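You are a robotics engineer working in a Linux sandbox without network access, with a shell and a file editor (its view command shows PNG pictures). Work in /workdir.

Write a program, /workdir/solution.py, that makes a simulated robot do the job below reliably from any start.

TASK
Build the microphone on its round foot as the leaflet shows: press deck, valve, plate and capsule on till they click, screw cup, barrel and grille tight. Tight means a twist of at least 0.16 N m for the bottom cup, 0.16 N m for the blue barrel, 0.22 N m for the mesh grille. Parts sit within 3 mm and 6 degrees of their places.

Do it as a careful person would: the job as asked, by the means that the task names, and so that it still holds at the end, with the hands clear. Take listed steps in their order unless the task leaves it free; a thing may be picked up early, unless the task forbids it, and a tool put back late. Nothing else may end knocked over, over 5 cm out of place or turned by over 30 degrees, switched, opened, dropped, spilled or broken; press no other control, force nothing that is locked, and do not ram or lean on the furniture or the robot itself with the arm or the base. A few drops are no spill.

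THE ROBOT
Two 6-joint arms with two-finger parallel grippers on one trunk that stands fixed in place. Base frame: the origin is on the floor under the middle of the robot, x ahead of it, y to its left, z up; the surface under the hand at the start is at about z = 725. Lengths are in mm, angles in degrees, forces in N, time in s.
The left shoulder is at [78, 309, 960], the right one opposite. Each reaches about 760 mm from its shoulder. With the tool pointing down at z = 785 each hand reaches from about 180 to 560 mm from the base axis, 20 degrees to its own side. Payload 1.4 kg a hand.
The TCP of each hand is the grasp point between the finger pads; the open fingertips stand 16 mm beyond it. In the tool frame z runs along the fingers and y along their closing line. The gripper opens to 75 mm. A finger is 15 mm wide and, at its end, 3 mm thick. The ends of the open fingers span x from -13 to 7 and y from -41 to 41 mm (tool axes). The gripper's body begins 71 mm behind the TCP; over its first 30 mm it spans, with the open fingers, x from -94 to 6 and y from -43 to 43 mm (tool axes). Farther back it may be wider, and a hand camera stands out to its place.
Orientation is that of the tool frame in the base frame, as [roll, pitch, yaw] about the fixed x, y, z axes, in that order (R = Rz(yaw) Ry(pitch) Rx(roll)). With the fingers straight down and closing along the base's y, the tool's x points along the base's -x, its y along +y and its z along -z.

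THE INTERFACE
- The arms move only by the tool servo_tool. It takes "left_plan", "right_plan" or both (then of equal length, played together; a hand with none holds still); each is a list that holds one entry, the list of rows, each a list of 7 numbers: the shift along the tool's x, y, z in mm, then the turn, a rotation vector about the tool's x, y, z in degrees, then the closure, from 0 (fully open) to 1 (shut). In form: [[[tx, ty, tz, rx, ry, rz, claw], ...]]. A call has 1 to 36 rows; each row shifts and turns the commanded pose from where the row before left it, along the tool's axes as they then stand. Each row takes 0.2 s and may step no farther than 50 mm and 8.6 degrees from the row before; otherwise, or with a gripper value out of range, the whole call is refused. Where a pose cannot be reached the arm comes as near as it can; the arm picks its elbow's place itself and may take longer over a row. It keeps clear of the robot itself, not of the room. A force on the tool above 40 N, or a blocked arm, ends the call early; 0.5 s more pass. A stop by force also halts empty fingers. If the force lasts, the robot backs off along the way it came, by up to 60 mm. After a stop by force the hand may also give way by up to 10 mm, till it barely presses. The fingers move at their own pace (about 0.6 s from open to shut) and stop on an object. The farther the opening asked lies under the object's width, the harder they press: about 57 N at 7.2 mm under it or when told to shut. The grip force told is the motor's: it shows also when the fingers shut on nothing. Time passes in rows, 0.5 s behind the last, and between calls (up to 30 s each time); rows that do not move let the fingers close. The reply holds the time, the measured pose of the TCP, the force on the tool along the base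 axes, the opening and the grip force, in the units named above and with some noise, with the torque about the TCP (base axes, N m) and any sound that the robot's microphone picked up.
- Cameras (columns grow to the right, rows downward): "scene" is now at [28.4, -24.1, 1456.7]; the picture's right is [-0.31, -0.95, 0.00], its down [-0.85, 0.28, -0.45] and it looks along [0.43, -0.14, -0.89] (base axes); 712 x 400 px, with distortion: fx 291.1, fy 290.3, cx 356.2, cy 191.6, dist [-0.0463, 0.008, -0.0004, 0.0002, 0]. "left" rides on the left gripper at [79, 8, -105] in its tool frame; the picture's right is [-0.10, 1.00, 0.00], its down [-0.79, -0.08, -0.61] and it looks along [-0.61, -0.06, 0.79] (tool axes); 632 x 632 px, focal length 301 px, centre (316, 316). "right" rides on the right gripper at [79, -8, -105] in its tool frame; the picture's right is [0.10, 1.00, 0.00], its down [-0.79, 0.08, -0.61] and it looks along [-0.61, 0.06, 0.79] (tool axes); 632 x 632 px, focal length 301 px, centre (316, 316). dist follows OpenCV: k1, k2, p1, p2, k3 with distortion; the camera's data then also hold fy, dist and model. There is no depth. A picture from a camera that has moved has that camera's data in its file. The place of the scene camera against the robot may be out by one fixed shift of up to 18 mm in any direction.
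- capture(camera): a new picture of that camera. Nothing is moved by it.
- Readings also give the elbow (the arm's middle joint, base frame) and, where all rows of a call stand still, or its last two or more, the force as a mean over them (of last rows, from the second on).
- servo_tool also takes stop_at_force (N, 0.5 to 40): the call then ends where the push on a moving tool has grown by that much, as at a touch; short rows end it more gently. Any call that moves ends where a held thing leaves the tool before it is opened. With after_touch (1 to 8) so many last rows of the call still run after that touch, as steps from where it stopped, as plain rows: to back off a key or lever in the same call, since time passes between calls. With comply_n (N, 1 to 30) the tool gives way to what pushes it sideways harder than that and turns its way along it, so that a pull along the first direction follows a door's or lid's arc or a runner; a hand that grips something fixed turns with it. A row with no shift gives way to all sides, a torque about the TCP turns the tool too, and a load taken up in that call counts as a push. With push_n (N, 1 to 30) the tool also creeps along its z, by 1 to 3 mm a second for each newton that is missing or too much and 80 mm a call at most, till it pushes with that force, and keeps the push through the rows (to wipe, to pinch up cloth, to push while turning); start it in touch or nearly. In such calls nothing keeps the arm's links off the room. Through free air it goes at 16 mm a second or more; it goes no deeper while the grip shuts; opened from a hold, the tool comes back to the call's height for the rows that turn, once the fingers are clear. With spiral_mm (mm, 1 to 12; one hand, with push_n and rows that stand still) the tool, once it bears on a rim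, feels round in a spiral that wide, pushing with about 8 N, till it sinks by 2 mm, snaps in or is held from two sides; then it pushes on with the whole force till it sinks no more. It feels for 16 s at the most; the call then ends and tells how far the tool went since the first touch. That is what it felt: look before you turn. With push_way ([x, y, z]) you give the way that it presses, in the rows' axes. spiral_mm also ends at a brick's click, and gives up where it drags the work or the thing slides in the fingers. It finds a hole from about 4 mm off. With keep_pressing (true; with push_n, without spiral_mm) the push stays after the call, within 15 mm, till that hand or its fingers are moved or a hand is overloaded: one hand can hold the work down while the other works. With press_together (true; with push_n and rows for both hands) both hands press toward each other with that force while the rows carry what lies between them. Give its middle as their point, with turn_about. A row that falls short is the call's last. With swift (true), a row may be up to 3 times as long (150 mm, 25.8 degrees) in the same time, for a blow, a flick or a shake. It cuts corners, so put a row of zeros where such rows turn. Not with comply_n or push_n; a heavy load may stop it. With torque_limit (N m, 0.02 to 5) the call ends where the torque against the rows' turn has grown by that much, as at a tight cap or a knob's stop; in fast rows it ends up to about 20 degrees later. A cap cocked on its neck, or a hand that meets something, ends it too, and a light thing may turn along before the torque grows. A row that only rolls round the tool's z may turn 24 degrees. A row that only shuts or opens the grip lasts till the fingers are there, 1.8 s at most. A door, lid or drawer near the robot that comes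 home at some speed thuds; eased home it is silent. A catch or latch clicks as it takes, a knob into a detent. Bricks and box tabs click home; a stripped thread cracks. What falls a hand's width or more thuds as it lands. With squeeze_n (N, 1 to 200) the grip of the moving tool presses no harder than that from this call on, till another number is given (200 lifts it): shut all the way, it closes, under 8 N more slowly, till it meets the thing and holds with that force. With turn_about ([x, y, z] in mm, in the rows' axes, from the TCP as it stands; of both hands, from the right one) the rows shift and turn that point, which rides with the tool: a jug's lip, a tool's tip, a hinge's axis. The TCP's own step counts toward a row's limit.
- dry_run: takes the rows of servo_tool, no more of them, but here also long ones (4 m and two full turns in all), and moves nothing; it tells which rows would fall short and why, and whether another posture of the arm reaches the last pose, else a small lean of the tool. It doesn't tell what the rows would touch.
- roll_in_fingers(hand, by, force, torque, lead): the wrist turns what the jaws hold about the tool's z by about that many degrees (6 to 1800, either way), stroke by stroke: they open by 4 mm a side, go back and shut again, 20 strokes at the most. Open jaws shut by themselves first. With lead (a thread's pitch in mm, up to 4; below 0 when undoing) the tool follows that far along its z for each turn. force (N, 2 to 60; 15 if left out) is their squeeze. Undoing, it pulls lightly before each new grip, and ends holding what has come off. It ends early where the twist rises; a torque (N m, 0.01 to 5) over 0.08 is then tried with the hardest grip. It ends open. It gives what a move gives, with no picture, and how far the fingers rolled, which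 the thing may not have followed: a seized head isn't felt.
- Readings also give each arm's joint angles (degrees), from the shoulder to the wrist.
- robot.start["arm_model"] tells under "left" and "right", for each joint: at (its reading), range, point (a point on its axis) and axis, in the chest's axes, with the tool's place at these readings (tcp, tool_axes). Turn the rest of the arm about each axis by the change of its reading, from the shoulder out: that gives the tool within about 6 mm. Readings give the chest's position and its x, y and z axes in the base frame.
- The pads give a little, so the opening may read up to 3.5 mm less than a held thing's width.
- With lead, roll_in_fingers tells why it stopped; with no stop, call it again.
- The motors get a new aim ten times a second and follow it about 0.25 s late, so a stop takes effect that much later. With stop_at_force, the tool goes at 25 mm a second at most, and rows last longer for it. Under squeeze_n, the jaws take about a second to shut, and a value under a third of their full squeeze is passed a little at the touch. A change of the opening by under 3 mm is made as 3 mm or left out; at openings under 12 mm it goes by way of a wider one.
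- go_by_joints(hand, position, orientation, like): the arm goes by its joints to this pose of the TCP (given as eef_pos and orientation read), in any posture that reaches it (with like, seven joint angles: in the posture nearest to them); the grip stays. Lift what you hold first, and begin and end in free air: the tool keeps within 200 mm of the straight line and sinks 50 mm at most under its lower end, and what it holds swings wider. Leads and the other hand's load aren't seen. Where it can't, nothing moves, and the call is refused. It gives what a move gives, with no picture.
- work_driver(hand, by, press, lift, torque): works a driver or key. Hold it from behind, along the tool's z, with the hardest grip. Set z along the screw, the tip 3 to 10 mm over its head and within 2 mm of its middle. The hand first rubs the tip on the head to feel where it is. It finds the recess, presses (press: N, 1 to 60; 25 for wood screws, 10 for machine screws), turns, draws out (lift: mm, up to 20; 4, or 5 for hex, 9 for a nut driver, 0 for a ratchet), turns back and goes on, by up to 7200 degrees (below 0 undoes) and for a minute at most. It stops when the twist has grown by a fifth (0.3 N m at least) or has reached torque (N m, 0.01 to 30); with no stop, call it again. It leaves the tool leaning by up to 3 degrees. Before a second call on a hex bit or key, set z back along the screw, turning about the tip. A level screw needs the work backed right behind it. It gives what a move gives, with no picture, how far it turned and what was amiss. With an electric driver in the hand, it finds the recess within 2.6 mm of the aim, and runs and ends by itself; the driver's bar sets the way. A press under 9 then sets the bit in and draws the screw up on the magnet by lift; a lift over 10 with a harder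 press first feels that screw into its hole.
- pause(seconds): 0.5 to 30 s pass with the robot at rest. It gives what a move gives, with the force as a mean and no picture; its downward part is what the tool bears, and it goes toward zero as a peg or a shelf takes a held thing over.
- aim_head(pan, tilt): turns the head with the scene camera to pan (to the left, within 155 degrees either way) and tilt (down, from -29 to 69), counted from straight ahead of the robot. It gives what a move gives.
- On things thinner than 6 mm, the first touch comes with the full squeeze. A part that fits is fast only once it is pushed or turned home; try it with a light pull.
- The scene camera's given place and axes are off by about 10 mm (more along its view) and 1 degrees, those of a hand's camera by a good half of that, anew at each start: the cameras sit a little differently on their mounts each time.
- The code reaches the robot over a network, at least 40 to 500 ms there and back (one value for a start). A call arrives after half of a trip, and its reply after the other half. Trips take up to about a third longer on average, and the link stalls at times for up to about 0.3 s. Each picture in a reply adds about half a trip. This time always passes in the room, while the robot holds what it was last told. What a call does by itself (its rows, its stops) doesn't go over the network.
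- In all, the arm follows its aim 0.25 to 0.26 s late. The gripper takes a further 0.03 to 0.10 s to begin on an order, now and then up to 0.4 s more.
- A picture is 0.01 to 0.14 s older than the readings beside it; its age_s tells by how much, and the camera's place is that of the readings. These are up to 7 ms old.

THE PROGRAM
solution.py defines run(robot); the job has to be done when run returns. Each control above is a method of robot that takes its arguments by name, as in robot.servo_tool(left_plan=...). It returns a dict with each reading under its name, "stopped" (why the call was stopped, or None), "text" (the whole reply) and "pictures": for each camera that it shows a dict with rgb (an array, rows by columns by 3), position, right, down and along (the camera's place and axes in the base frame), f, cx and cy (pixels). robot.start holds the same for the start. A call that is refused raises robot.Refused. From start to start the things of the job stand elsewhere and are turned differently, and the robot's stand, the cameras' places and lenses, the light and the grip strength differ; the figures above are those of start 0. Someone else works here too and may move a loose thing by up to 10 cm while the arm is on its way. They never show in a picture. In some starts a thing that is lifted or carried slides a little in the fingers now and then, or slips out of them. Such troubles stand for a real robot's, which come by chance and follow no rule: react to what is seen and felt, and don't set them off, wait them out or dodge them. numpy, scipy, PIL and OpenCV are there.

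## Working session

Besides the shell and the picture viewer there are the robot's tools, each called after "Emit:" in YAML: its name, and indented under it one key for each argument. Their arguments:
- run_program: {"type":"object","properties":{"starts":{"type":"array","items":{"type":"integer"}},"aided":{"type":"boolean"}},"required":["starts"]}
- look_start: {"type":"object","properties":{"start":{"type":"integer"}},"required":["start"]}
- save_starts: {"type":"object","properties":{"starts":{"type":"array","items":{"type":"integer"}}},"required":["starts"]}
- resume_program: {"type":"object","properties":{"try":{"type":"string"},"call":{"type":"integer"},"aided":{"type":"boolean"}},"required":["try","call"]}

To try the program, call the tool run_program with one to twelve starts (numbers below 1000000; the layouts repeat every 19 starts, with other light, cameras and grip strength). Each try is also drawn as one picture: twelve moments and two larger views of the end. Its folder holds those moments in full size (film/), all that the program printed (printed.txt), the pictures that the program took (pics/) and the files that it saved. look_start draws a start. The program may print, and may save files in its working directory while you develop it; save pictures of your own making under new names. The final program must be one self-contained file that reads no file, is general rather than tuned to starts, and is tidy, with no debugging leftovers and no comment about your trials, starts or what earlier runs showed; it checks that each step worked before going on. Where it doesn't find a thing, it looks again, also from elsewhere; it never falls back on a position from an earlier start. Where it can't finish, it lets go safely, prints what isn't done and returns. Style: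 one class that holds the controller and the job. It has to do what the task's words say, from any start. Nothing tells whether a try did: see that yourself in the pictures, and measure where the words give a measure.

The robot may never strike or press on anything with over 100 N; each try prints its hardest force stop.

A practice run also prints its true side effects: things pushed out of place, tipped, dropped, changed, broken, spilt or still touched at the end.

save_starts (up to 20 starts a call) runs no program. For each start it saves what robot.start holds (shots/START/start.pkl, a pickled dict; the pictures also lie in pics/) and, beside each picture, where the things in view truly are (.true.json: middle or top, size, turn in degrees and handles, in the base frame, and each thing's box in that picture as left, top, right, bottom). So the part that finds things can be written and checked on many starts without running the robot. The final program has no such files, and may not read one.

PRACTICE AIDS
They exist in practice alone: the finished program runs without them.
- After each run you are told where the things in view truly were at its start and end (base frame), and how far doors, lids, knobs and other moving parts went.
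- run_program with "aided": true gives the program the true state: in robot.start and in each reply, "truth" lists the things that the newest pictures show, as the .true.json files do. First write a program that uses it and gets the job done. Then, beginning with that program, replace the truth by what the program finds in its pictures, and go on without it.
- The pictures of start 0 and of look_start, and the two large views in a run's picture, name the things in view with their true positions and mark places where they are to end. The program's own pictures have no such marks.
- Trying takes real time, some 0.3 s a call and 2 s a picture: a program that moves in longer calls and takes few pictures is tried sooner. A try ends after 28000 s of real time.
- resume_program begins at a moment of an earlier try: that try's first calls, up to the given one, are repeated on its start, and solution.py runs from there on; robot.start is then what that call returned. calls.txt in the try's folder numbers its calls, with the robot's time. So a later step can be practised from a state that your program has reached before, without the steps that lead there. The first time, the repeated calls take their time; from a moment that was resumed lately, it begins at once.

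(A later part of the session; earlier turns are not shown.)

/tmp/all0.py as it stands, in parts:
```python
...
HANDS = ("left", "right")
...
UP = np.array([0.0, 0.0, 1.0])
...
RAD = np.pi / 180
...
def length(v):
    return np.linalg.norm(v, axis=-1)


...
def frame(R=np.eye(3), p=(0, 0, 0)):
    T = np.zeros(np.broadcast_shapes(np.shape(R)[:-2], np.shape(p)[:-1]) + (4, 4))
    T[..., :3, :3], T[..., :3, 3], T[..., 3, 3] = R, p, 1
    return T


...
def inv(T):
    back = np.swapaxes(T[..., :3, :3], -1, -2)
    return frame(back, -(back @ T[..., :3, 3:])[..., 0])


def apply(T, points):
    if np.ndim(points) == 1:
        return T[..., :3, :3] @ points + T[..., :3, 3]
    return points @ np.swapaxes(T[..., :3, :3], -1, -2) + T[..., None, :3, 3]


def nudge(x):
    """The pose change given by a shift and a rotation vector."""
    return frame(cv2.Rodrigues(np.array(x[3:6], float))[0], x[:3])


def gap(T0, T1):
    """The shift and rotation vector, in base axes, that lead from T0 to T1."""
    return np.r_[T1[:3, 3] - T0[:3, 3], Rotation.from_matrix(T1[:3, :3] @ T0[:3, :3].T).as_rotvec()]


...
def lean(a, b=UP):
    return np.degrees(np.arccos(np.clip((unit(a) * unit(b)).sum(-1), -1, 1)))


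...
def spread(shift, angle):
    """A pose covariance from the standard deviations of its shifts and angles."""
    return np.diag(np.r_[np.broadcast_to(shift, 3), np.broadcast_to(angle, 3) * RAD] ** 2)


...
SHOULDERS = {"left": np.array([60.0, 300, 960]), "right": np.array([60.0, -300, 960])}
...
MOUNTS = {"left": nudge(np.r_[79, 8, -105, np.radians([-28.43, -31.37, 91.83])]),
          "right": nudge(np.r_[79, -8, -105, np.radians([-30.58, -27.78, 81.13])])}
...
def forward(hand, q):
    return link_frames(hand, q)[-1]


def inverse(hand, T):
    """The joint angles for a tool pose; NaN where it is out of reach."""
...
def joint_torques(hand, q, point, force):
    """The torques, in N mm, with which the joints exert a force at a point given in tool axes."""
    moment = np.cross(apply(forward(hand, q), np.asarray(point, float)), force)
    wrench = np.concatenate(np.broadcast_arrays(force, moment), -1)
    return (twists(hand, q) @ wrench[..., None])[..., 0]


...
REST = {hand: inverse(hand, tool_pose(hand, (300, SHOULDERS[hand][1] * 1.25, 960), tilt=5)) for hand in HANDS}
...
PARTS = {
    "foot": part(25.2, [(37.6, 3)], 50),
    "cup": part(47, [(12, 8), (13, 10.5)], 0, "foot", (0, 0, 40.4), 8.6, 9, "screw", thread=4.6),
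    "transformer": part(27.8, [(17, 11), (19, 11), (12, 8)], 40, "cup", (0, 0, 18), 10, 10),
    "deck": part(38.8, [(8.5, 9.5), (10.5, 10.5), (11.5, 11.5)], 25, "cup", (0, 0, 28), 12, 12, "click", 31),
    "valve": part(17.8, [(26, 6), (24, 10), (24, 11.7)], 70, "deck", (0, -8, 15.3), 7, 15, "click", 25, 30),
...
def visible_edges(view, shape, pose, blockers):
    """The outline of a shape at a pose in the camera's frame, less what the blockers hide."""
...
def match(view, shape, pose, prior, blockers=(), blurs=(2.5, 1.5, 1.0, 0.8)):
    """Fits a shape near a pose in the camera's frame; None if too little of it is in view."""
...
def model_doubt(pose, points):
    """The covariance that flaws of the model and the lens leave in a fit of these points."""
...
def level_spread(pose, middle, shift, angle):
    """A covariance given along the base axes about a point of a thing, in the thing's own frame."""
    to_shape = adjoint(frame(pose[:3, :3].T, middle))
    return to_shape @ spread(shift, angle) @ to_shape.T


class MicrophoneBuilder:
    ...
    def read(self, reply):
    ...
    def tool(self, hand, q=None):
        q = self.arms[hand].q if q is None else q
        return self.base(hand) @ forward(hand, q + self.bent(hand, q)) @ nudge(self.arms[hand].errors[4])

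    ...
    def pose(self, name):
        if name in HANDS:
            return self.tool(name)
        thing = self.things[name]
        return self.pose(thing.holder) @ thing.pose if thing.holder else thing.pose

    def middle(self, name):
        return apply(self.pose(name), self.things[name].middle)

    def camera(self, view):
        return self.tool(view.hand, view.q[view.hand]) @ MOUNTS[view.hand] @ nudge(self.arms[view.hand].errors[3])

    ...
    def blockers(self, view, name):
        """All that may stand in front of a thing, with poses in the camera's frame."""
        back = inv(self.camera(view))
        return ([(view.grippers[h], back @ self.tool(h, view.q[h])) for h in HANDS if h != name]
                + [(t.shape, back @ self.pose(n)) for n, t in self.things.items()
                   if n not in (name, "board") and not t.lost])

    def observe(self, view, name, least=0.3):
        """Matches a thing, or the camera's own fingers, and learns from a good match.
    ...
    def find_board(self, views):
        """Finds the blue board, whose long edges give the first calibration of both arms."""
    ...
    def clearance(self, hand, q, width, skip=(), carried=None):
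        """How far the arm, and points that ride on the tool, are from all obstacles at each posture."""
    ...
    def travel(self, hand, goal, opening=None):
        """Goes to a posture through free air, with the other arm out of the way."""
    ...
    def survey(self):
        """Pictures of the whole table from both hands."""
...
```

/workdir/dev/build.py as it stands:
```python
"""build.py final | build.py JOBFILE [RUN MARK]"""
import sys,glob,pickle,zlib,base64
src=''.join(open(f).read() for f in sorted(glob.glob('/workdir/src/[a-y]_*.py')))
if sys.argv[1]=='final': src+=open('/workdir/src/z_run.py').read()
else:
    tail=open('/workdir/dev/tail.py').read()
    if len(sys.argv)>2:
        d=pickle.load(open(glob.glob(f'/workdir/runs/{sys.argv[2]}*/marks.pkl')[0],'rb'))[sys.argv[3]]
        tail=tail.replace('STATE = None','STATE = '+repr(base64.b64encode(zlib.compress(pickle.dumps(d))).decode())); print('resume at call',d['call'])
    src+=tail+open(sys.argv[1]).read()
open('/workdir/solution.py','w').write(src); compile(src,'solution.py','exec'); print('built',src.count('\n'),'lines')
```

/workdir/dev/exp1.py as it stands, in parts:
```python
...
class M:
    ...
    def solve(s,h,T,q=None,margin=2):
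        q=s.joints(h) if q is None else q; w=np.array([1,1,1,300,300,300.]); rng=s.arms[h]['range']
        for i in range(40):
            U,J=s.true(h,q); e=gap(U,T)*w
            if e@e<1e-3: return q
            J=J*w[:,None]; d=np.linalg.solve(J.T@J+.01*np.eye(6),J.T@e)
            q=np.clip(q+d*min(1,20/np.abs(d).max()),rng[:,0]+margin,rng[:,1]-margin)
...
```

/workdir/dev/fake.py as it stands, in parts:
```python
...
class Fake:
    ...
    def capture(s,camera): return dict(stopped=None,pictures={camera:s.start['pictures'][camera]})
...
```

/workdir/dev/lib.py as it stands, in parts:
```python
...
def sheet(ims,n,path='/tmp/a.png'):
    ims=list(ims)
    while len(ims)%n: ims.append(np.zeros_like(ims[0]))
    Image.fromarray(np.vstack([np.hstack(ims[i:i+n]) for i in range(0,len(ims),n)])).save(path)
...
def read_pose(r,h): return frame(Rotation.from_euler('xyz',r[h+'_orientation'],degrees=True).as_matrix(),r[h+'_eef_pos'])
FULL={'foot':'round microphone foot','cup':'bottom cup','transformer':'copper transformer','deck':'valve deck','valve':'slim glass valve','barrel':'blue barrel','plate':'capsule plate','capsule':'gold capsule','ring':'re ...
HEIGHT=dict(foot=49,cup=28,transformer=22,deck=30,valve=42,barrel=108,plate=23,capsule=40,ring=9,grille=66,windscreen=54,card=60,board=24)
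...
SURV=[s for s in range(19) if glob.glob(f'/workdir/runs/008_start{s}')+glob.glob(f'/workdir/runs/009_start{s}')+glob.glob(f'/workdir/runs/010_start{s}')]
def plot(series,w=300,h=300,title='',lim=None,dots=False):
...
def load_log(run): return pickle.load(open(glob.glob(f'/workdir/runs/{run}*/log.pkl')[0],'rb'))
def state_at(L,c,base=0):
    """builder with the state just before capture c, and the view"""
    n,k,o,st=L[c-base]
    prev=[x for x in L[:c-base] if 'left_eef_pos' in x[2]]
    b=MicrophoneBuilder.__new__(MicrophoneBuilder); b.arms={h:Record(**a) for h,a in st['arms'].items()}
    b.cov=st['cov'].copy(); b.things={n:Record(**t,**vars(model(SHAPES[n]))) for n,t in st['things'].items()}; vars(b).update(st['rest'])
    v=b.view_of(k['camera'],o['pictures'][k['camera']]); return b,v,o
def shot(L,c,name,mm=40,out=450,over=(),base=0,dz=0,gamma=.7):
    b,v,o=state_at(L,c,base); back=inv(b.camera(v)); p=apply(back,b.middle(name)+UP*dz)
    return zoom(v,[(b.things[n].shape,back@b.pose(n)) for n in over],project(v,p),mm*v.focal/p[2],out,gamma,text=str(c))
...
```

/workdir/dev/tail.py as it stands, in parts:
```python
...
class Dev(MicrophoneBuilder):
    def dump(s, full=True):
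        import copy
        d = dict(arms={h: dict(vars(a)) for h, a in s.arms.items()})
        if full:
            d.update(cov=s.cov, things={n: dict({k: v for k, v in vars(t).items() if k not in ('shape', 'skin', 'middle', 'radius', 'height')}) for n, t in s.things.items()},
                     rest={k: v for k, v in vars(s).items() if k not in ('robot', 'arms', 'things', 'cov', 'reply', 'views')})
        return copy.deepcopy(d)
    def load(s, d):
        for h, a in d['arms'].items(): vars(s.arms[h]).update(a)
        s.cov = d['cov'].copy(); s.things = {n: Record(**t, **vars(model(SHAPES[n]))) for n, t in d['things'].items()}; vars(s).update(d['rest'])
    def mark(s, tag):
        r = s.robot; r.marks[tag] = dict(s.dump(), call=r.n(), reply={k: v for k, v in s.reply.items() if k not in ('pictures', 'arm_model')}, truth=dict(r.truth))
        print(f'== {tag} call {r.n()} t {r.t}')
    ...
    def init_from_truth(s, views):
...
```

View /tmp/a.png

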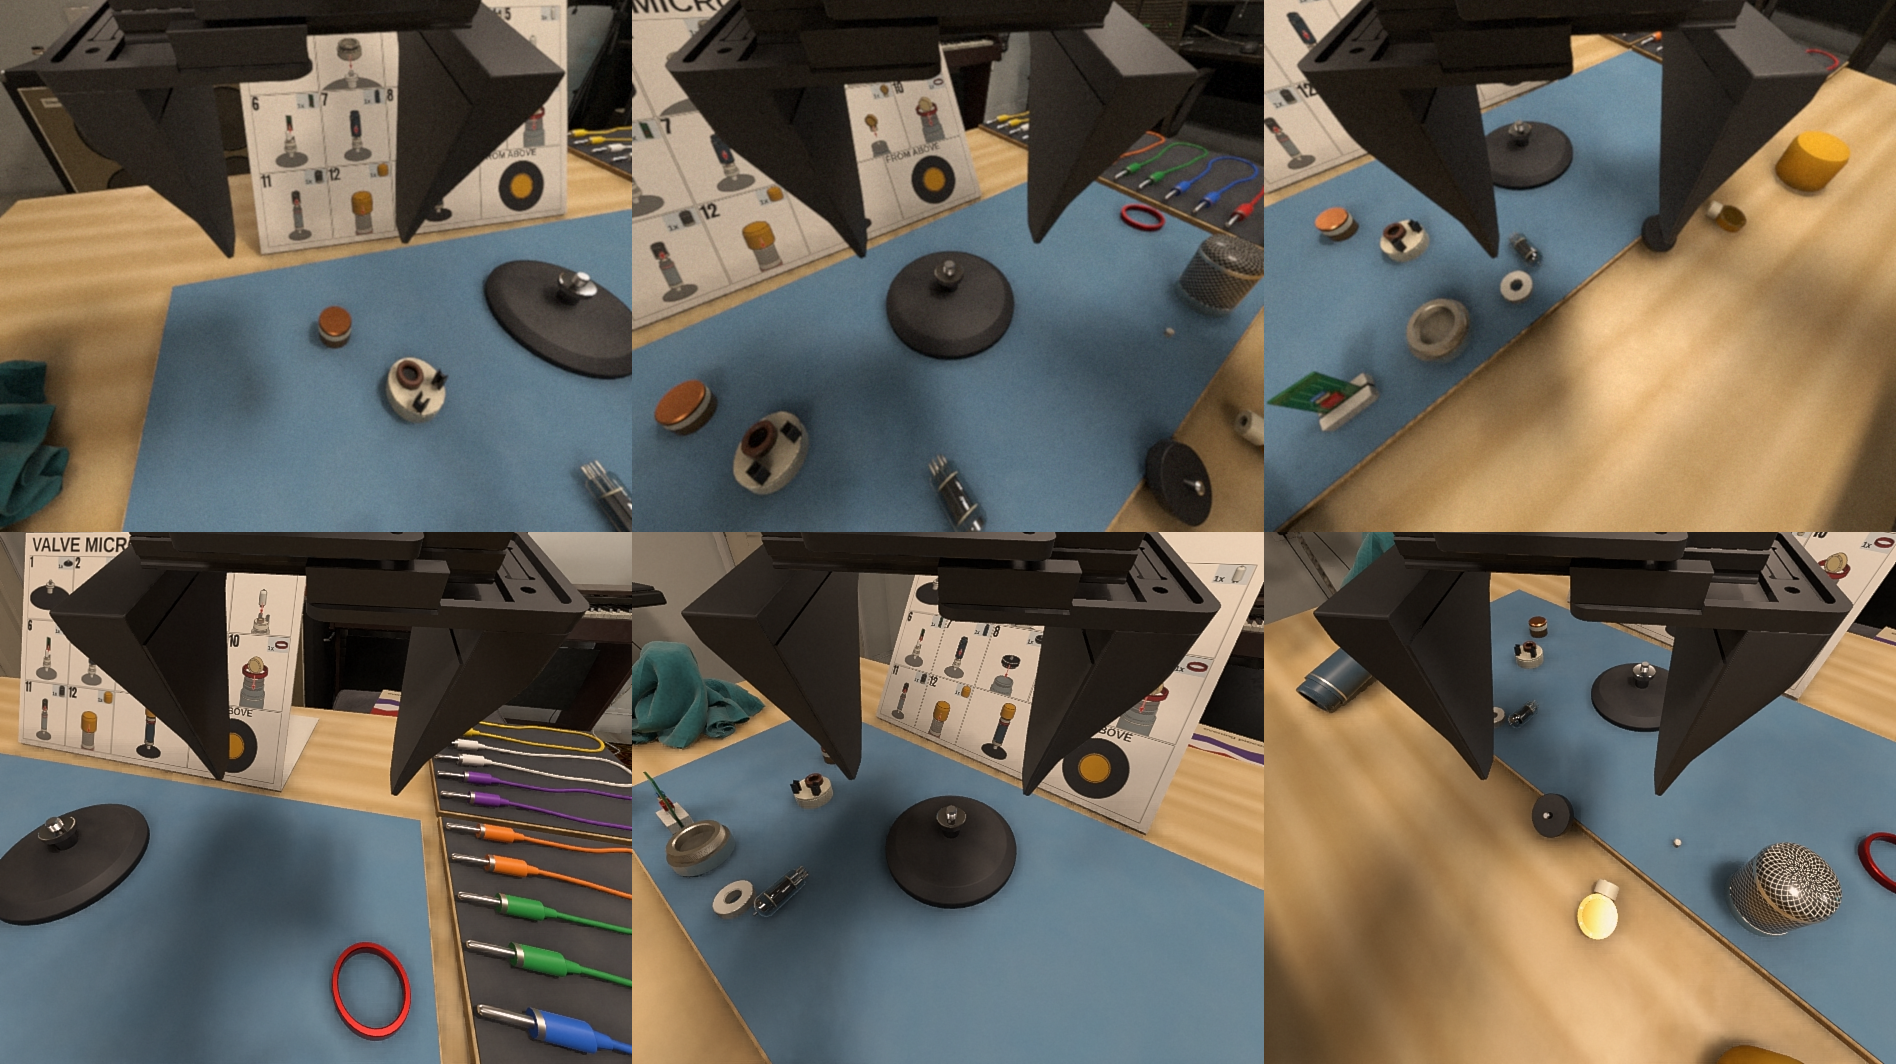

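```bash
cd /workdir; for s in 0 6; do echo "--- $s"; grep -v "^  File\|^    [a-z~^]" runs/015_start$s/printed.txt | tail -12 | cut -c1-200; done; cat > /tmp/v4.py <<'E'
exec(open('/workdir/dev/lib.py').read())
for n in PARTS:
    print(n, [ (int(t['foot_top_z'][0]),t['tilt']) for t in (pickle.load(open(f'/tmp/surv{s}.pkl','rb'))['T'].get(n,dict(foot_top_z=[0],tilt=0)) for s in SURV)])
E
python /tmp/v4.py
```

```text
--- 0
   grip l (50.8,) 50.3 0.1 t 406.7
   look 242 l left 0.89/0/0.0 capsu 0.63/11/1.8 foot 0.85/17/1.3 cup 0.56/43/0.0! deck 0.50/16/1.6
   look 243 r right 0.85/2/0.0 foot 0.65/1/0.1 cup 0.49/8/0.2 deck 0.59/9/0.4
   rel left deck [ 0.7  -1.36  1.96] tilt [-0.18  2.17] t 408.6
   truth deck [288.0, -21.0, 809.0] yaw -37.0 tilt 0 [794.0, 824.0] {} | est [287.31 -27.41 810.46] tilt 2.4
   truth foot [288.0, -21.0, 749.0] yaw -6.0 tilt 0 [725.0, 774.0] {} | est [286.98 -29.38 749.52] tilt 0.3
== deck_done call 243 t 408.6
   plan valve 8.4s left rank 1 slant 90 steep 1 open 40 cost 26 -> LIE 253,317
   look 245 l left 0.88/0/0.0 card 0.54/35/0.0! valve 0.47/29/0.0!
Traceback (most recent call last):
RuntimeError: the valve isn't where it was
--- 6
   look 77 l left 0.78/2/0.0 foot 0.82/8/1.7 cup 0.66/0/0.6
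   look 78 r right 0.83/0/0.0 winds 0.62/2/0.3 grill 0.48/27/0.0! foot 0.65/3/0.2 cup 0.54/4/0.9
   rel left cup [0.05 0.1  4.29] tilt [-0.13  0.12] t 138.8
   truth cup [282.0, -23.0, 783.0] yaw -1.0 tilt 0 [769.0, 797.0] {} | est [279.81 -30.18 783.71] tilt 0.4
   truth foot [282.0, -23.0, 749.0] yaw 121.0 tilt 0 [725.0, 774.0] {} | est [279.91 -30.35 749.52] tilt 0.2
== cup_done call 78 t 138.8
   plan transformer 0.8s left rank 1 slant -15 steep 15 open 50 cost 42 fit
   look 81 l left 0.89/2/0.0 deck 0.55/39/0.0! card 0.62/34/0.0! trans 0.74/24/4.2
   look 83 l left 0.81/2/0.0 deck 0.50/38/0.0! card 0.60/37/0.0! trans 0.61/37/0.0!
Traceback (most recent call last):
RuntimeError: the transformer isn't where it was
foot [(737, 0), (737, 0), (737, 0), (737, 0), (737, 0), (737, 0), (737, 0), (737, 0), (737, 0), (737, 0), (737, 0), (737, 0), (737, 0), (737, 0), (737, 0), (737, 0)]
cup [(737, 0), (737, 0), (737, 0), (737, 0), (737, 0), (737, 0), (737, 0), (737, 0), (737, 0), (737, 0), (737, 0), (737, 0), (737, 0), (737, 0), (737, 0), (737, 0)]
transformer [(737, 0), (737, 0), (737, 0), (737, 0), (737, 0), (737, 0), (737, 0), (737, 0), (737, 0), (737, 0), (737, 0), (737, 0), (737, 0), (737, 0), (737, 0), (737, 0)]
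deck [(737, 0), (737, 0), (737, 0), (737, 0), (737, 0), (737, 0), (737, 0), (737, 0), (737, 0), (737, 0), (737, 0), (737, 0), (737, 0), (737, 0), (737, 0), (737, 0)]
valve [(735, 90), (735, 90), (735, 90), (733, 91), (735, 90), (735, 90), (735, 90), (735, 90), (735, 90), (735, 90), (735, 90), (735, 90), (739, 0), (735, 90), (735, 90), (735, 90)]
card [(737, 2), (737, 2), (737, 2), (737, 2), (737, 2), (737, 2), (737, 2), (737, 2), (737, 2), (737, 2), (737, 2), (737, 2), (737, 2), (737, 2), (737, 2), (737, 2)]
barrel [(725, 90), (725, 90), (720, 82), (717, 99), (717, 90), (725, 90), (725, 90), (721, 85), (732, 90), (721, 85), (721, 85), (720, 90), (725, 90), (725, 90), (725, 90), (717, 90)]
plate [(737, 0), (725, 0), (737, 0), (720, 36), (725, 0), (737, 0), (720, 39), (722, 34), (725, 0), (719, 43), (725, 0), (737, 0), (737, 0), (737, 0), (725, 0), (737, 2)]
capsule [(721, 98), (733, 98), (733, 98), (721, 98), (733, 98), (721, 98), (733, 98), (731, 98), (733, 98), (733, 98), (733, 98), (721, 98), (722, 121), (733, 98), (733, 98), (731, 99)]
ring [(737, 0), (737, 0), (737, 0), (737, 0), (737, 0), (737, 0), (737, 0), (737, 0), (737, 0), (737, 0), (737, 0), (737, 0), (737, 0), (737, 0), (737, 0), (737, 0)]
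grille [(731, 90), (724, 102), (725, 90), (737, 0), (720, 90), (725, 90), (737, 90), (720, 90), (725, 90), (733, 90), (725, 90), (725, 90), (715, 90), (723, 90), (725, 90), (725, 90)]
windscreen [(725, 0), (737, 0), (725, 0), (725, 0), (737, 0), (725, 0), (725, 0), (725, 13), (725, 0), (725, 0), (737, 0), (725, 0), (737, 0), (725, 0), (725, 0), (722, 18)]
```

```bash
cd /workdir; cat > /tmp/v5.py <<'E'
exec(open('/workdir/dev/lib.py').read())
ims=[]
for run,c,names in (('015_start6',81,['deck','card','transformer']),('015_start6',83,['deck','card','transformer']),('015_start0',245,['card','valve'])):
    L=load_log(run); b,v,o=state_at(L,c); print(run,c,v.q['left'])
    b.observe(v,'left')
    for n in names:
        t=b.things[n]; back=inv(b.camera(v)); seen=back@b.pose(n)
        f=match(v,t.shape,seen,level_spread(b.pose(n),t.middle,4,4),b.blockers(v,n))
        P=b.pose(n)@nudge(f.x); k=slice(t.slot,t.slot+6)
        print('  ',n,'%.2f'%f.score,'shift',apply(P-b.pose(n),t.middle),'rot',gap(b.pose(n),P)[3:]/RAD,'sd',np.sqrt(b.cov[k,k].diagonal())/[1,1,1,RAD,RAD,RAD], 'dist',length(apply(seen,t.middle)).round(), 'mid',b.middle(n))
        ims.append(shot(L,c,n,40,400,over=[n]))
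sheet(ims,4)
E
python /tmp/v5.py
```

```text
015_start6 81 [-19.19  68.53 -52.11  64.61  14.75 109.44]
   deck 0.54 shift [-0.67  3.89  2.33] rot [-2.49  1.09 -1.02] sd [0.74 0.67 0.45 0.4  0.4  0.64] dist 225.0 mid [541.9  232.78 751.89]
   card 0.75 shift [-4.42  4.38  1.1 ] rot [ 1.36  4.3  -1.  ] sd [0.65 0.74 0.54 0.39 0.39 0.7 ] dist 266.0 mid [463.74 237.12 768.9 ]
   transformer 0.73 shift [-0.61  4.23  3.35] rot [-4.67  5.    0.91] sd [2.18 2.12 0.54 0.46 0.46 0.  ] dist 194.0 mid [626.23 183.02 748.53]
015_start6 83 [-19.2   69.67 -46.42  58.38  14.5  109.73]
   deck 0.51 shift [-0.95  3.81  1.59] rot [-1.58  0.93 -0.83] sd [0.73 0.67 0.45 0.4  0.4  0.64] dist 195.0 mid [541.81 232.86 751.93]
   card 0.60 shift [-2.86  4.14 -0.7 ] rot [ 0.37 -4.11 -0.45] sd [0.65 0.74 0.54 0.39 0.39 0.7 ] dist 244.0 mid [463.69 237.16 768.89]
   transformer 0.67 shift [-0.44 -0.07  0.77] rot [-6.28  5.67 -6.32] sd [2.18 2.16 0.51 0.43 0.43 0.  ] dist 159.0 mid [625.41 186.97 748.65]
015_start0 245 [-13.6   66.44 -48.41  68.81  -0.22 -51.36]
   card 0.54 shift [0.94 0.73 5.45] rot [0.18 3.22 1.93] sd [0.62 0.69 0.56 0.41 0.4  0.82] dist 177.0 mid [412.74 189.75 768.7 ]
   valve 0.47 shift [-4.07  2.14  9.97] rot [-2.84  3.75 -1.51] sd [2.28 0.58 2.08 0.95 2.2  0.  ] dist 183.0 mid [536.76 141.3  746.18]
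```

View /tmp/a.png

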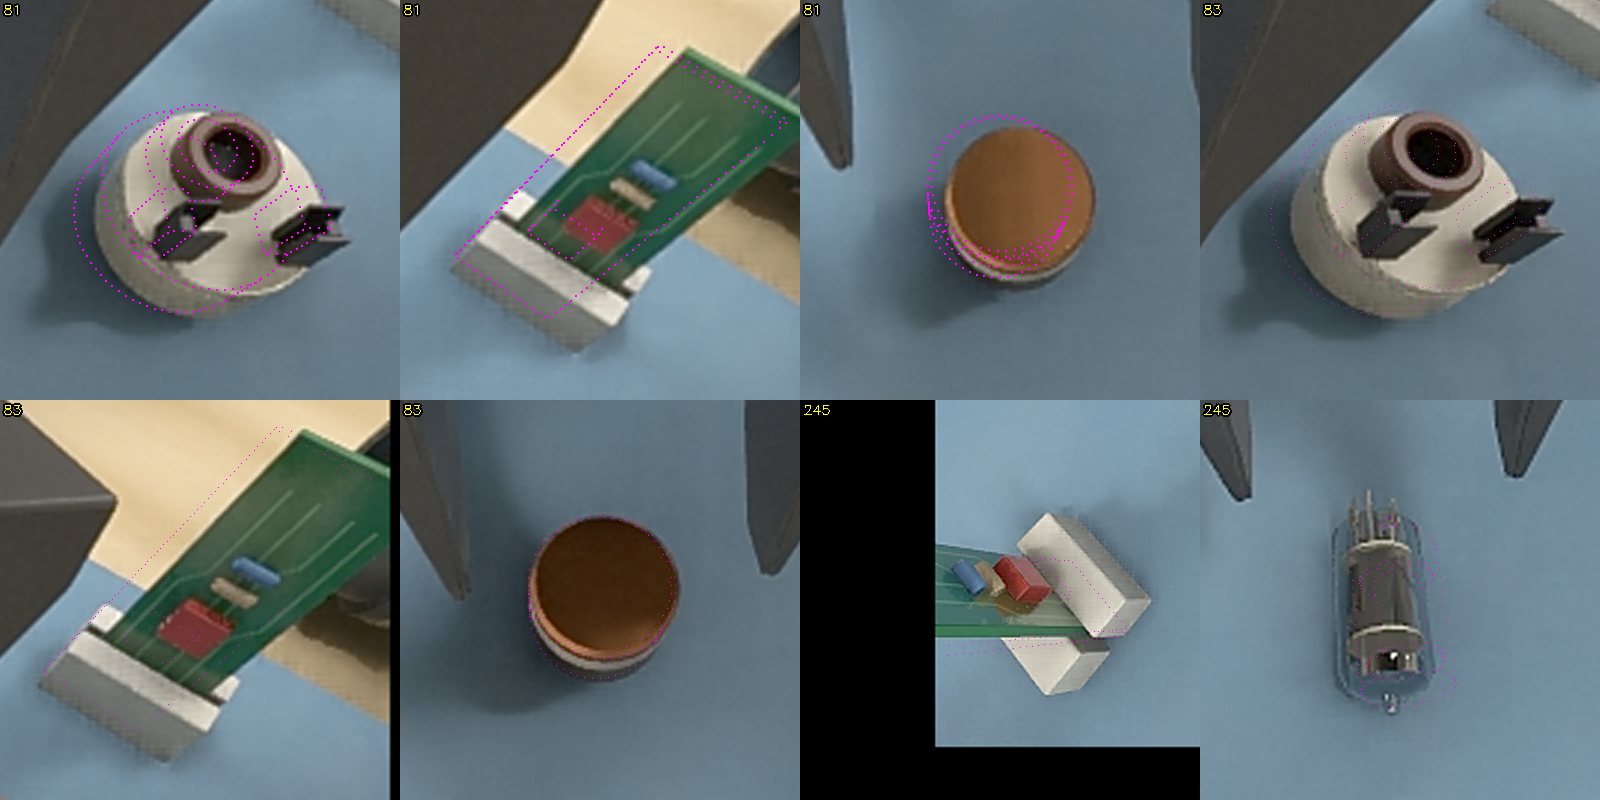

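```bash
cd /workdir; cat > /tmp/col.py <<'E'
exec(open('/workdir/dev/lib.py').read())
import sys
for run in sys.argv[1:]:
    L=load_log(run); out=[]
    for c,(n,k,o,st) in enumerate(L):
        if n!='capture' or not st or 'things' not in st or 'foot' not in st['things']: continue
        b,v,o=state_at(L,c); T={t['name']:t for t in o.get('truth',[])}; h=v.hand; rec=dict(c=c,hand=h,q=v.q[h],way=b.arms[h].way,held=b.arms[h].held,obs=[])
        back=inv(b.camera(v))
        f=match(v,v.grippers[h],back@b.tool(h),spread(1,.5),b.blockers(v,h))
        for name in ('foot','cup','transformer','deck','ring','windscreen','plate'):
            t=T.get(FULL[name]); th=b.things[name]
            if not t or t['tilt']>0 or th.holder in HANDS or length(b.middle(name)-t['centre'])>20 or length(apply(back,b.middle(name)))>400: continue
            seen=back@b.pose(name); bl=b.blockers(v,name); prior=level_spread(b.pose(name),th.middle,3,1.5)
            f=match(v,th.shape,seen,prior,bl)
            if f is None or f.score<.48 or f.size<60: continue
            pts=visible_edges(v,th.shape,seen,bl)[0]; floor=model_doubt(seen,pts)
            I=f.information+np.eye(6)*1e-6; x=np.linalg.solve(I+1e-3*np.linalg.inv(prior),(I+np.linalg.inv(prior))@f.x)
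            W=np.linalg.inv(np.eye(6)+I@floor)@I
            rec['obs'].append((name,tuple(t['centre']),seen,x,W))
        if rec['obs']: out.append(rec)
    pickle.dump(out,open(f'/tmp/obs_{run}.pkl','wb')); print(run,len(out),sum(len(r['obs']) for r in out),flush=True)
E
python /tmp/col.py 015_start0 015_start5 015_start8 015_start6 015_start11 & python /tmp/col.py 014_start0 014_start12 014_start17 014_start6 013_start16 013_start17; wait
```

```text
014_start0 8 8
014_start12 3 7
014_start17 8 11
014_start6 2 2
013_start16 0 0
013_start17 0 0
015_start0 46 94
015_start5 62 168
015_start8 65 136
015_start6 15 32
015_start11 33 85
```

```bash
cd /workdir; cat > /tmp/j_cal.py <<'E'
def job(b):
    views = b.survey(); b.find_board(views); b.init_from_truth(views); b.mark('surveyed')
    rng = np.random.default_rng(1)
    pts = np.array([b.middle(n) for n in ('foot', 'cup', 'transformer', 'deck', 'ring', 'windscreen')])
    for hand in HANDS:
        q = rng.uniform([-75, -30, -70, -60, -70, -112], [75, 85, 70, 82, 70, 112], (60000, 6))
        C = b.tool(hand, q) @ MOUNTS[hand]
        rays = pts[None] - C[:, None, :3, 3]
        good = ((length(rays) < 330) & (lean(rays, C[:, None, :3, 2]) < 42)).sum(1) >= 3
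        q = q[good]; q = q[b.clearance(hand, q, 75) > 28]
        steep = lean(-b.tool(hand, q)[:, :3, 2])
        q = np.r_[q[steep < 25][:30], q[(steep > 25) & (steep < 80)][:25]]
        print(hand, len(q))
        left = list(q)
        while left:
            k = np.argmin([np.abs(x - b.arms[hand].q).max() for x in left]); x = left.pop(k)
            try: b.travel(hand, x, 75)
            except RuntimeError as e: print(e); continue
            b.robot.capture(camera=hand)
        b.travel(hand, REST[hand], 75)
E
python dev/build.py /tmp/j_cal.py
```

```text
built 1543 lines
```

Emit:
run_program:
  starts: [3,8]
  aided: true

```text
start 3: the program ran to its end; ended at 309 s after 200 calls; force stops 0; side effects: none; picture: runs/016_start3/film.png
truly, at the start (base frame, mm): round microphone foot middle [552.0, -1.0, 761.0], turned 14.0 degrees; copper transformer middle [577.0, 208.0, 748.0], turned 75.0 degrees; green circuit card middle [411.0, 248.0, 767.0], turned -90.0 degrees; red trim ring middle [509.0, -276.0, 741.0], turned -70.0 degrees; yellow windscreen middle [306.0, -249.0, 752.0], turned 177.0 degrees; bottom cup middle [410.0, 175.0, 751.0], turned -90.0 degrees; valve deck middle [516.0, 164.0, 752.0], turned 118.0 degrees; slim glass valve middle [431.0, 81.0, 746.0], turned -89.0 degrees; blue barrel middle [328.0, 316.0, 753.0], turned 138.0 degrees; capsule plate middle [359.0, -34.0, 743.0], turned 165.0 degrees; gold capsule middle [328.0, -114.0, 733.0], turned -73.0 degrees; mesh grille middle [410.0, -202.0, 770.0], turned -90.0 degrees; red synth plug middle [400.0, -376.0, 744.0], turned 0.0 degrees; red synth plug middle [437.0, -376.0, 744.0], turned 0.0 degrees; blue synth plug middle [474.0, -376.0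, 744.0], turned 0.0 degrees; blue synth plug middle [511.0, -376.0, 744.0], turned 0.0 degrees
truly, at the end (base frame, mm): round microphone foot middle [552.0, -1.0, 761.0], turned 14.0 degrees; copper transformer middle [577.0, 208.0, 748.0], turned 75.0 degrees; green circuit card middle [411.0, 248.0, 767.0], turned -90.0 degrees; red trim ring middle [509.0, -276.0, 741.0], turned -70.0 degrees; yellow windscreen middle [306.0, -249.0, 752.0], turned 177.0 degrees; bottom cup middle [410.0, 175.0, 751.0], turned -90.0 degrees; valve deck middle [516.0, 164.0, 752.0], turned 118.0 degrees; slim glass valve middle [431.0, 81.0, 746.0], turned -89.0 degrees; blue barrel middle [328.0, 316.0, 753.0], turned 138.0 degrees; capsule plate middle [359.0, -34.0, 743.0], turned 165.0 degrees; gold capsule middle [328.0, -114.0, 733.0], turned -73.0 degrees; mesh grille middle [410.0, -202.0, 770.0], turned -90.0 degrees; red synth plug middle [400.0, -376.0, 744.0], turned 0.0 degrees; red synth plug middle [437.0, -376.0, 744.0], turned 0.0 degrees; blue synth plug middle [474.0, -376.0, 744.0], turned 0.0 degrees; red synth lead middle [419.0, -500.0, 740.0]
board [-1.98 -9.56  0.  ]
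== surveyed call 19 t 25.9
left 55
right 34

start 8: the program ran to its end; ended at 337 s after 214 calls; force stops 0; side effects: none; picture: runs/016_start8/film.png
truly, at the start (base frame, mm): round microphone foot middle [490.0, -30.0, 761.0], turned -90.0 degrees; copper transformer middle [450.0, 208.0, 748.0], turned -91.0 degrees; green circuit card middle [411.0, 198.0, 767.0], turned -90.0 degrees; red trim ring middle [574.0, -226.0, 741.0], turned 166.0 degrees; yellow windscreen middle [325.0, -298.0, 752.0], turned 136.0 degrees; bottom cup middle [410.0, 125.0, 751.0], turned -90.0 degrees; valve deck middle [519.0, 144.0, 752.0], turned -35.0 degrees; slim glass valve middle [504.0, 95.0, 746.0], turned 92.0 degrees; blue barrel middle [385.0, 282.0, 760.0], turned -56.0 degrees; capsule plate middle [324.0, -81.0, 736.0], turned -124.0 degrees; gold capsule middle [473.0, -164.0, 745.0], turned -54.0 degrees; mesh grille middle [311.0, -202.0, 748.0], turned -141.0 degrees; microphone parts board middle [520.0, -30.0, 737.0], turned -90.0 degrees; red synth plug middle [400.0, -426.0, 744.0], turned 0.0 degrees; red synth plug middle [437.0, -426.0, 744.0], turned 0.0 degrees; blue synth plug middle [474.0, -426.0, 744.0], turned 0.0 degrees
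truly, at the end (base frame, mm): round microphone foot middle [490.0, -30.0, 761.0], turned -90.0 degrees; copper transformer middle [450.0, 208.0, 748.0], turned -91.0 degrees; green circuit card middle [411.0, 198.0, 767.0], turned -90.0 degrees; red trim ring middle [574.0, -226.0, 741.0], turned 166.0 degrees; yellow windscreen middle [325.0, -298.0, 752.0], turned 136.0 degrees; bottom cup middle [410.0, 125.0, 751.0], turned -90.0 degrees; valve deck middle [519.0, 144.0, 752.0], turned -35.0 degrees; slim glass valve middle [504.0, 95.0, 746.0], turned 92.0 degrees; blue barrel middle [385.0, 282.0, 760.0], turned -56.0 degrees; capsule plate middle [324.0, -81.0, 736.0], turned -124.0 degrees; gold capsule middle [473.0, -164.0, 745.0], turned -54.0 degrees; mesh grille middle [311.0, -202.0, 748.0], turned -141.0 degrees; red synth plug middle [400.0, -426.0, 744.0], turned 0.0 degrees; red synth plug middle [437.0, -426.0, 744.0], turned 0.0 degrees; blue synth plug middle [474.0, -426.0, 744.0], turned 0.0 degrees; teal t-shirt middle [503.0, 465.0, 760.0], its own corners (two of the hem, then the upper outer ends) [[423.0, 471.0, 727.0], [502.0, 491.0, 726.0], [521.0, 367.0, 726.0], [443.0, 538.0, 728.0]], the middle of its top edge [596.0, 413.0, 727.0], 18% lying open
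board [ 0.36 -5.    0.  ]
== surveyed call 19 t 26.2
left 55
right 41
```

```bash
cd /workdir; sed -i 's/th.middle,3,1.5)/th.middle,5,1.5)/' /tmp/col.py; python /tmp/col.py 016_start3 & python /tmp/col.py 016_start8; wait
cat > /tmp/fit.py <<'E'
exec(open('/workdir/dev/lib.py').read())
from scipy.optimize import least_squares
import sys
def load(run,hand):
    R=[r for r in pickle.load(open(f'/tmp/obs_{run}.pkl','rb')) if r['hand']==hand and not r['held']]
    keys=sorted({(o[0],o[1]) for r in R for o in r['obs']})
    D=Record(hand=hand,keys=keys,q=np.array([r['q'] for r in R]),way=np.array([r['way'] for r in R]),c=[r['c'] for r in R])
    obs=[(i,keys.index((o[0],o[1])),o) for i,r in enumerate(R) for o in r['obs']]
    D.i=np.array([o[0] for o in obs]); D.k=np.array([o[1] for o in obs])
    D.meas=np.array([o[2][2]@nudge(o[2][3]) for o in obs])
    S=[]
    for o in obs:
        W=o[2][4][:5,:5] if o[2][0]!='deck' else (lambda W:W[:5,:5]-np.outer(W[:5,5],W[5,:5])/W[5,5])(o[2][4])
        w,V=np.linalg.eigh((W+W.T)/2); S.append(np.sqrt(w.clip(0))[:,None]*V.T)
    D.S=np.array(S); D.P=np.array([np.array(c)-UP*HEIGHT[n]/2 for n,c in keys]); return D
def residual(D,C,P):
    X=inv(C[D.i]@D.meas); p=(X[:,:3,:3]@P[D.k][:,:,None])[:,:,0]+X[:,:3,3]; z=X[:,:3,2]
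    return (D.S@np.c_[p,-z[:,1],z[:,0]][:,:,None])[:,:,0]
def levers(D,com): return joint_torques(D.hand,D.q,com,-UP)/100
def fit(D,terms,com=(-35,0,-90),L0=.05,show=True):
    Lv=levers(D,com); F={'zero':(np.ones_like(D.q),[.6,.7,.9,2.8,2.3,2.3]),'sag':(Lv,[.001,.05,.1,.5,.5,.3]),'back':(np.tanh(Lv/L0),[.001,.001,.001,.6,.6,.6]),
        'way':(D.way,[.3]*6),'sin':(np.sin(D.q*RAD),[1]*6),'cos':(np.cos(D.q*RAD),[1]*6),'lin':(D.q*RAD,[1]*6),'sin2':(np.sin(2*D.q*RAD),[.5]*6),'cos2':(np.cos(2*D.q*RAD),[.5]*6)}
    sig=np.r_[25,25,15,np.array([.7,.7,1])*RAD,5,5,5,[.65*RAD]*3,np.concatenate([F[t][1] for t in terms]),[.35]*D.P.size]
    def cam(x):
        e=sum(F[t][0]*x[12+6*j:18+6*j] for j,t in enumerate(terms))
        return frame(p=SHOULDERS[D.hand])@nudge(x[:6])@frame(p=-SHOULDERS[D.hand])@forward(D.hand,D.q+e)@MOUNTS[D.hand]@nudge(x[6:12])
    def res(u):
        x=u*sig; r=residual(D,cam(x),D.P+x[-D.P.size:].reshape(-1,3)); n=length(r)[:,None]
        return np.r_[(r*np.sqrt(2*25*np.log1p(n**2/50))/(n+1e-9)).ravel(),u]
    o=least_squares(res,np.zeros(len(sig)),max_nfev=25); x=o.x*sig
    r=length(residual(D,cam(x),D.P+x[-D.P.size:].reshape(-1,3)))**2
    if show:
        print(f'  {"+".join(terms):28s} cost {2*o.cost:7.0f} med {np.median(r):.1f} p90 {np.percentile(r,90):.1f}')
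        if show>1:
            for j,t in enumerate(terms): print('      ',t,x[12+6*j:18+6*j])
    return 2*o.cost,x,r
if __name__=='__main__':
  for run in ('016_start3','016_start8'):
    for h in HANDS:
        D=load(run,h); print(run,h,len(D.q),len(D.i))
        for t in ([],['back'],['way'],['lin'],['sin','cos'],['back','way','sin','cos']): fit(D,['zero','sag']+t,show=1+(len(t)>2))
E
python /tmp/fit.py
```

```text
016_start3 88 250
016_start8 96 337
016_start3 left 55 155
  zero+sag                     cost    3295 med 18.2 p90 77.3
  zero+sag+back                cost    3214 med 15.8 p90 72.7
  zero+sag+way                 cost    1638 med 5.7 p90 32.4
  zero+sag+lin                 cost    3255 med 18.5 p90 77.0
  zero+sag+sin+cos             cost    3191 med 16.8 p90 74.8
  zero+sag+back+way+sin+cos    cost    1400 med 3.8 p90 31.8
       zero [ 0.15  0.27 -0.38 -0.26 -1.21 -0.84]
       sag [ 0.    0.08 -0.01  0.37  0.68  0.04]
       back [-0.   -0.   -0.    0.07  0.09  0.1 ]
       way [-0.18 -0.05 -0.02 -0.04 -0.07 -0.03]
       sin [0.21 0.21 0.03 0.16 0.31 0.04]
       cos [-0.01 -0.08  0.04 -0.07 -0.   -0.03]
016_start3 right 33 95
  zero+sag                     cost    2787 med 32.3 p90 98.5
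  zero+sag+back                cost    2687 med 29.6 p90 98.5
  zero+sag+way                 cost     856 med 5.3 p90 22.5
  zero+sag+lin                 cost    2459 med 30.6 p90 85.6
  zero+sag+sin+cos             cost    2357 med 28.5 p90 82.3
  zero+sag+back+way+sin+cos    cost     700 med 4.5 p90 19.6
       zero [-0.13  1.17  0.28 -4.16  2.1   0.84]
       sag [ 0.   -0.01  0.02  0.42  0.24  0.02]
       back [0.   0.   0.   0.01 0.05 0.09]
       way [-0.16 -0.05 -0.05 -0.03 -0.07 -0.03]
       sin [-0.08  0.24  0.12  0.42  0.06 -0.07]
       cos [ 0.06  0.25 -0.46  0.28  0.03 -0.02]
016_start8 left 55 186
  zero+sag                     cost    4380 med 24.4 p90 78.6
  zero+sag+back                cost    4094 med 21.2 p90 69.3
  zero+sag+way                 cost    1666 med 7.5 p90 19.5
  zero+sag+lin                 cost    4296 med 21.8 p90 77.2
  zero+sag+sin+cos             cost    3961 med 20.3 p90 71.1
  zero+sag+back+way+sin+cos    cost    1289 med 4.3 p90 15.9
       zero [-0.02  0.35  0.45 -0.83  0.97  0.94]
       sag [0.   0.06 0.04 0.34 0.43 0.02]
       back [ 0.    0.    0.    0.08  0.1  -0.01]
       way [-0.18 -0.06 -0.02 -0.04 -0.06 -0.06]
       sin [-0.02  0.3  -0.02  0.24  0.2   0.02]
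       cos [-0.1   0.2  -0.17  0.2  -0.1  -0.07]
016_start8 right 41 151
  zero+sag                     cost    3312 med 17.9 p90 82.9
  zero+sag+back                cost    3204 med 17.2 p90 83.2
  zero+sag+way                 cost     960 med 4.1 p90 10.7
  zero+sag+lin                 cost    3037 med 16.2 p90 71.3
  zero+sag+sin+cos             cost    2865 med 14.4 p90 62.4
  zero+sag+back+way+sin+cos    cost     795 med 2.9 p90 10.0
       zero [-0.3   0.75 -0.13 -1.47  2.99 -2.5 ]
       sag [ 0.    0.01  0.25 -0.23  0.13 -0.03]
       back [0.   0.   0.   0.09 0.08 0.08]
       way [-0.16 -0.07 -0.01 -0.02 -0.07 -0.02]
       sin [-0.1  -0.08 -0.17 -0.35 -0.13  0.03]
       cos [ 0.14 -0.1   0.03 -0.01  0.1  -0.  ]
```

```bash
cd /workdir; cat > /tmp/fit2.py <<'E'
exec(open('/tmp/fit.py').read().split("if __name__")[0])
ims=[]
for run in ('016_start3','016_start8'):
  L=load_log(run)
  for h in HANDS:
    D=load(run,h); terms=['zero','sag','back','way','sin']
    cost,x,r=fit(D,terms,show=0); Lv=levers(D,(-35,0,-90))
    F=dict(zero=np.ones_like(D.q),sag=Lv,back=np.tanh(Lv/.05),way=D.way,sin=np.sin(D.q*RAD))
    e=sum(F[t]*x[12+6*j:18+6*j] for j,t in enumerate(terms)); P=D.P+x[-D.P.size:].reshape(-1,3)
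    cam=lambda d:frame(p=SHOULDERS[D.hand])@nudge(x[:6])@frame(p=-SHOULDERS[D.hand])@forward(D.hand,D.q+e+d)@MOUNTS[D.hand]@nudge(x[6:12])
    r0=residual(D,cam(0),P); J=np.stack([(residual(D,cam(np.eye(6)[j]*.01),P)-r0)/.01 for j in range(6)],-1)
    d=np.zeros_like(D.q); s=np.array([.3,.08,.08,.12,.12,.12]); chi=[]
    for i in range(len(d)):
        A=J[D.i==i].reshape(-1,6); y=r0[D.i==i].ravel(); d[i]=-np.linalg.solve(A.T@A+np.diag(s**-2),A.T@y); chi.append(((y+A@d[i])**2).mean())
    dq=np.array([inverse(h,read_pose(L[c-1][2],h))-L[c-1][3]['arms'][h]['q'] for c in D.c])
    tot=d+F['way']*x[30:36]+F['back']*x[24:30]
    print(run,h,'sd',d.std(0),'chi',np.median(chi),np.percentile(chi,90))
    ims.append(plot([np.c_[dq[:,0],tot[:,0]][D.way[:,0]==w] for w in (-1,1)],title='J1 vs dq',dots=True,lim=((-40,-.5),(40,.5))))
    for j in (3,4,5): ims.append(plot([np.c_[Lv[:,j],tot[:,j]][D.way[:,j]==w] for w in (-1,1)],title=f'J{j+1} vs lever',dots=True,lim=((-1.2,-.5),(1.2,.5)) if j<5 else ((-.12,-.5),(.12,.5))))
sheet(ims,4)
E
python /tmp/fit2.py
```

```text
016_start3 left sd [0.04 0.04 0.02 0.05 0.07 0.05] chi 0.8481425899497863 4.549437705877156
016_start3 right sd [0.03 0.03 0.03 0.05 0.05 0.08] chi 0.6684800961941243 2.309422870972708
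016_start8 left sd [0.04 0.04 0.03 0.05 0.06 0.05] chi 0.6032131439973913 1.7051339094713773
016_start8 right sd [0.04 0.04 0.02 0.09 0.03 0.07] chi 0.30438204553948817 1.3299618948876892
```

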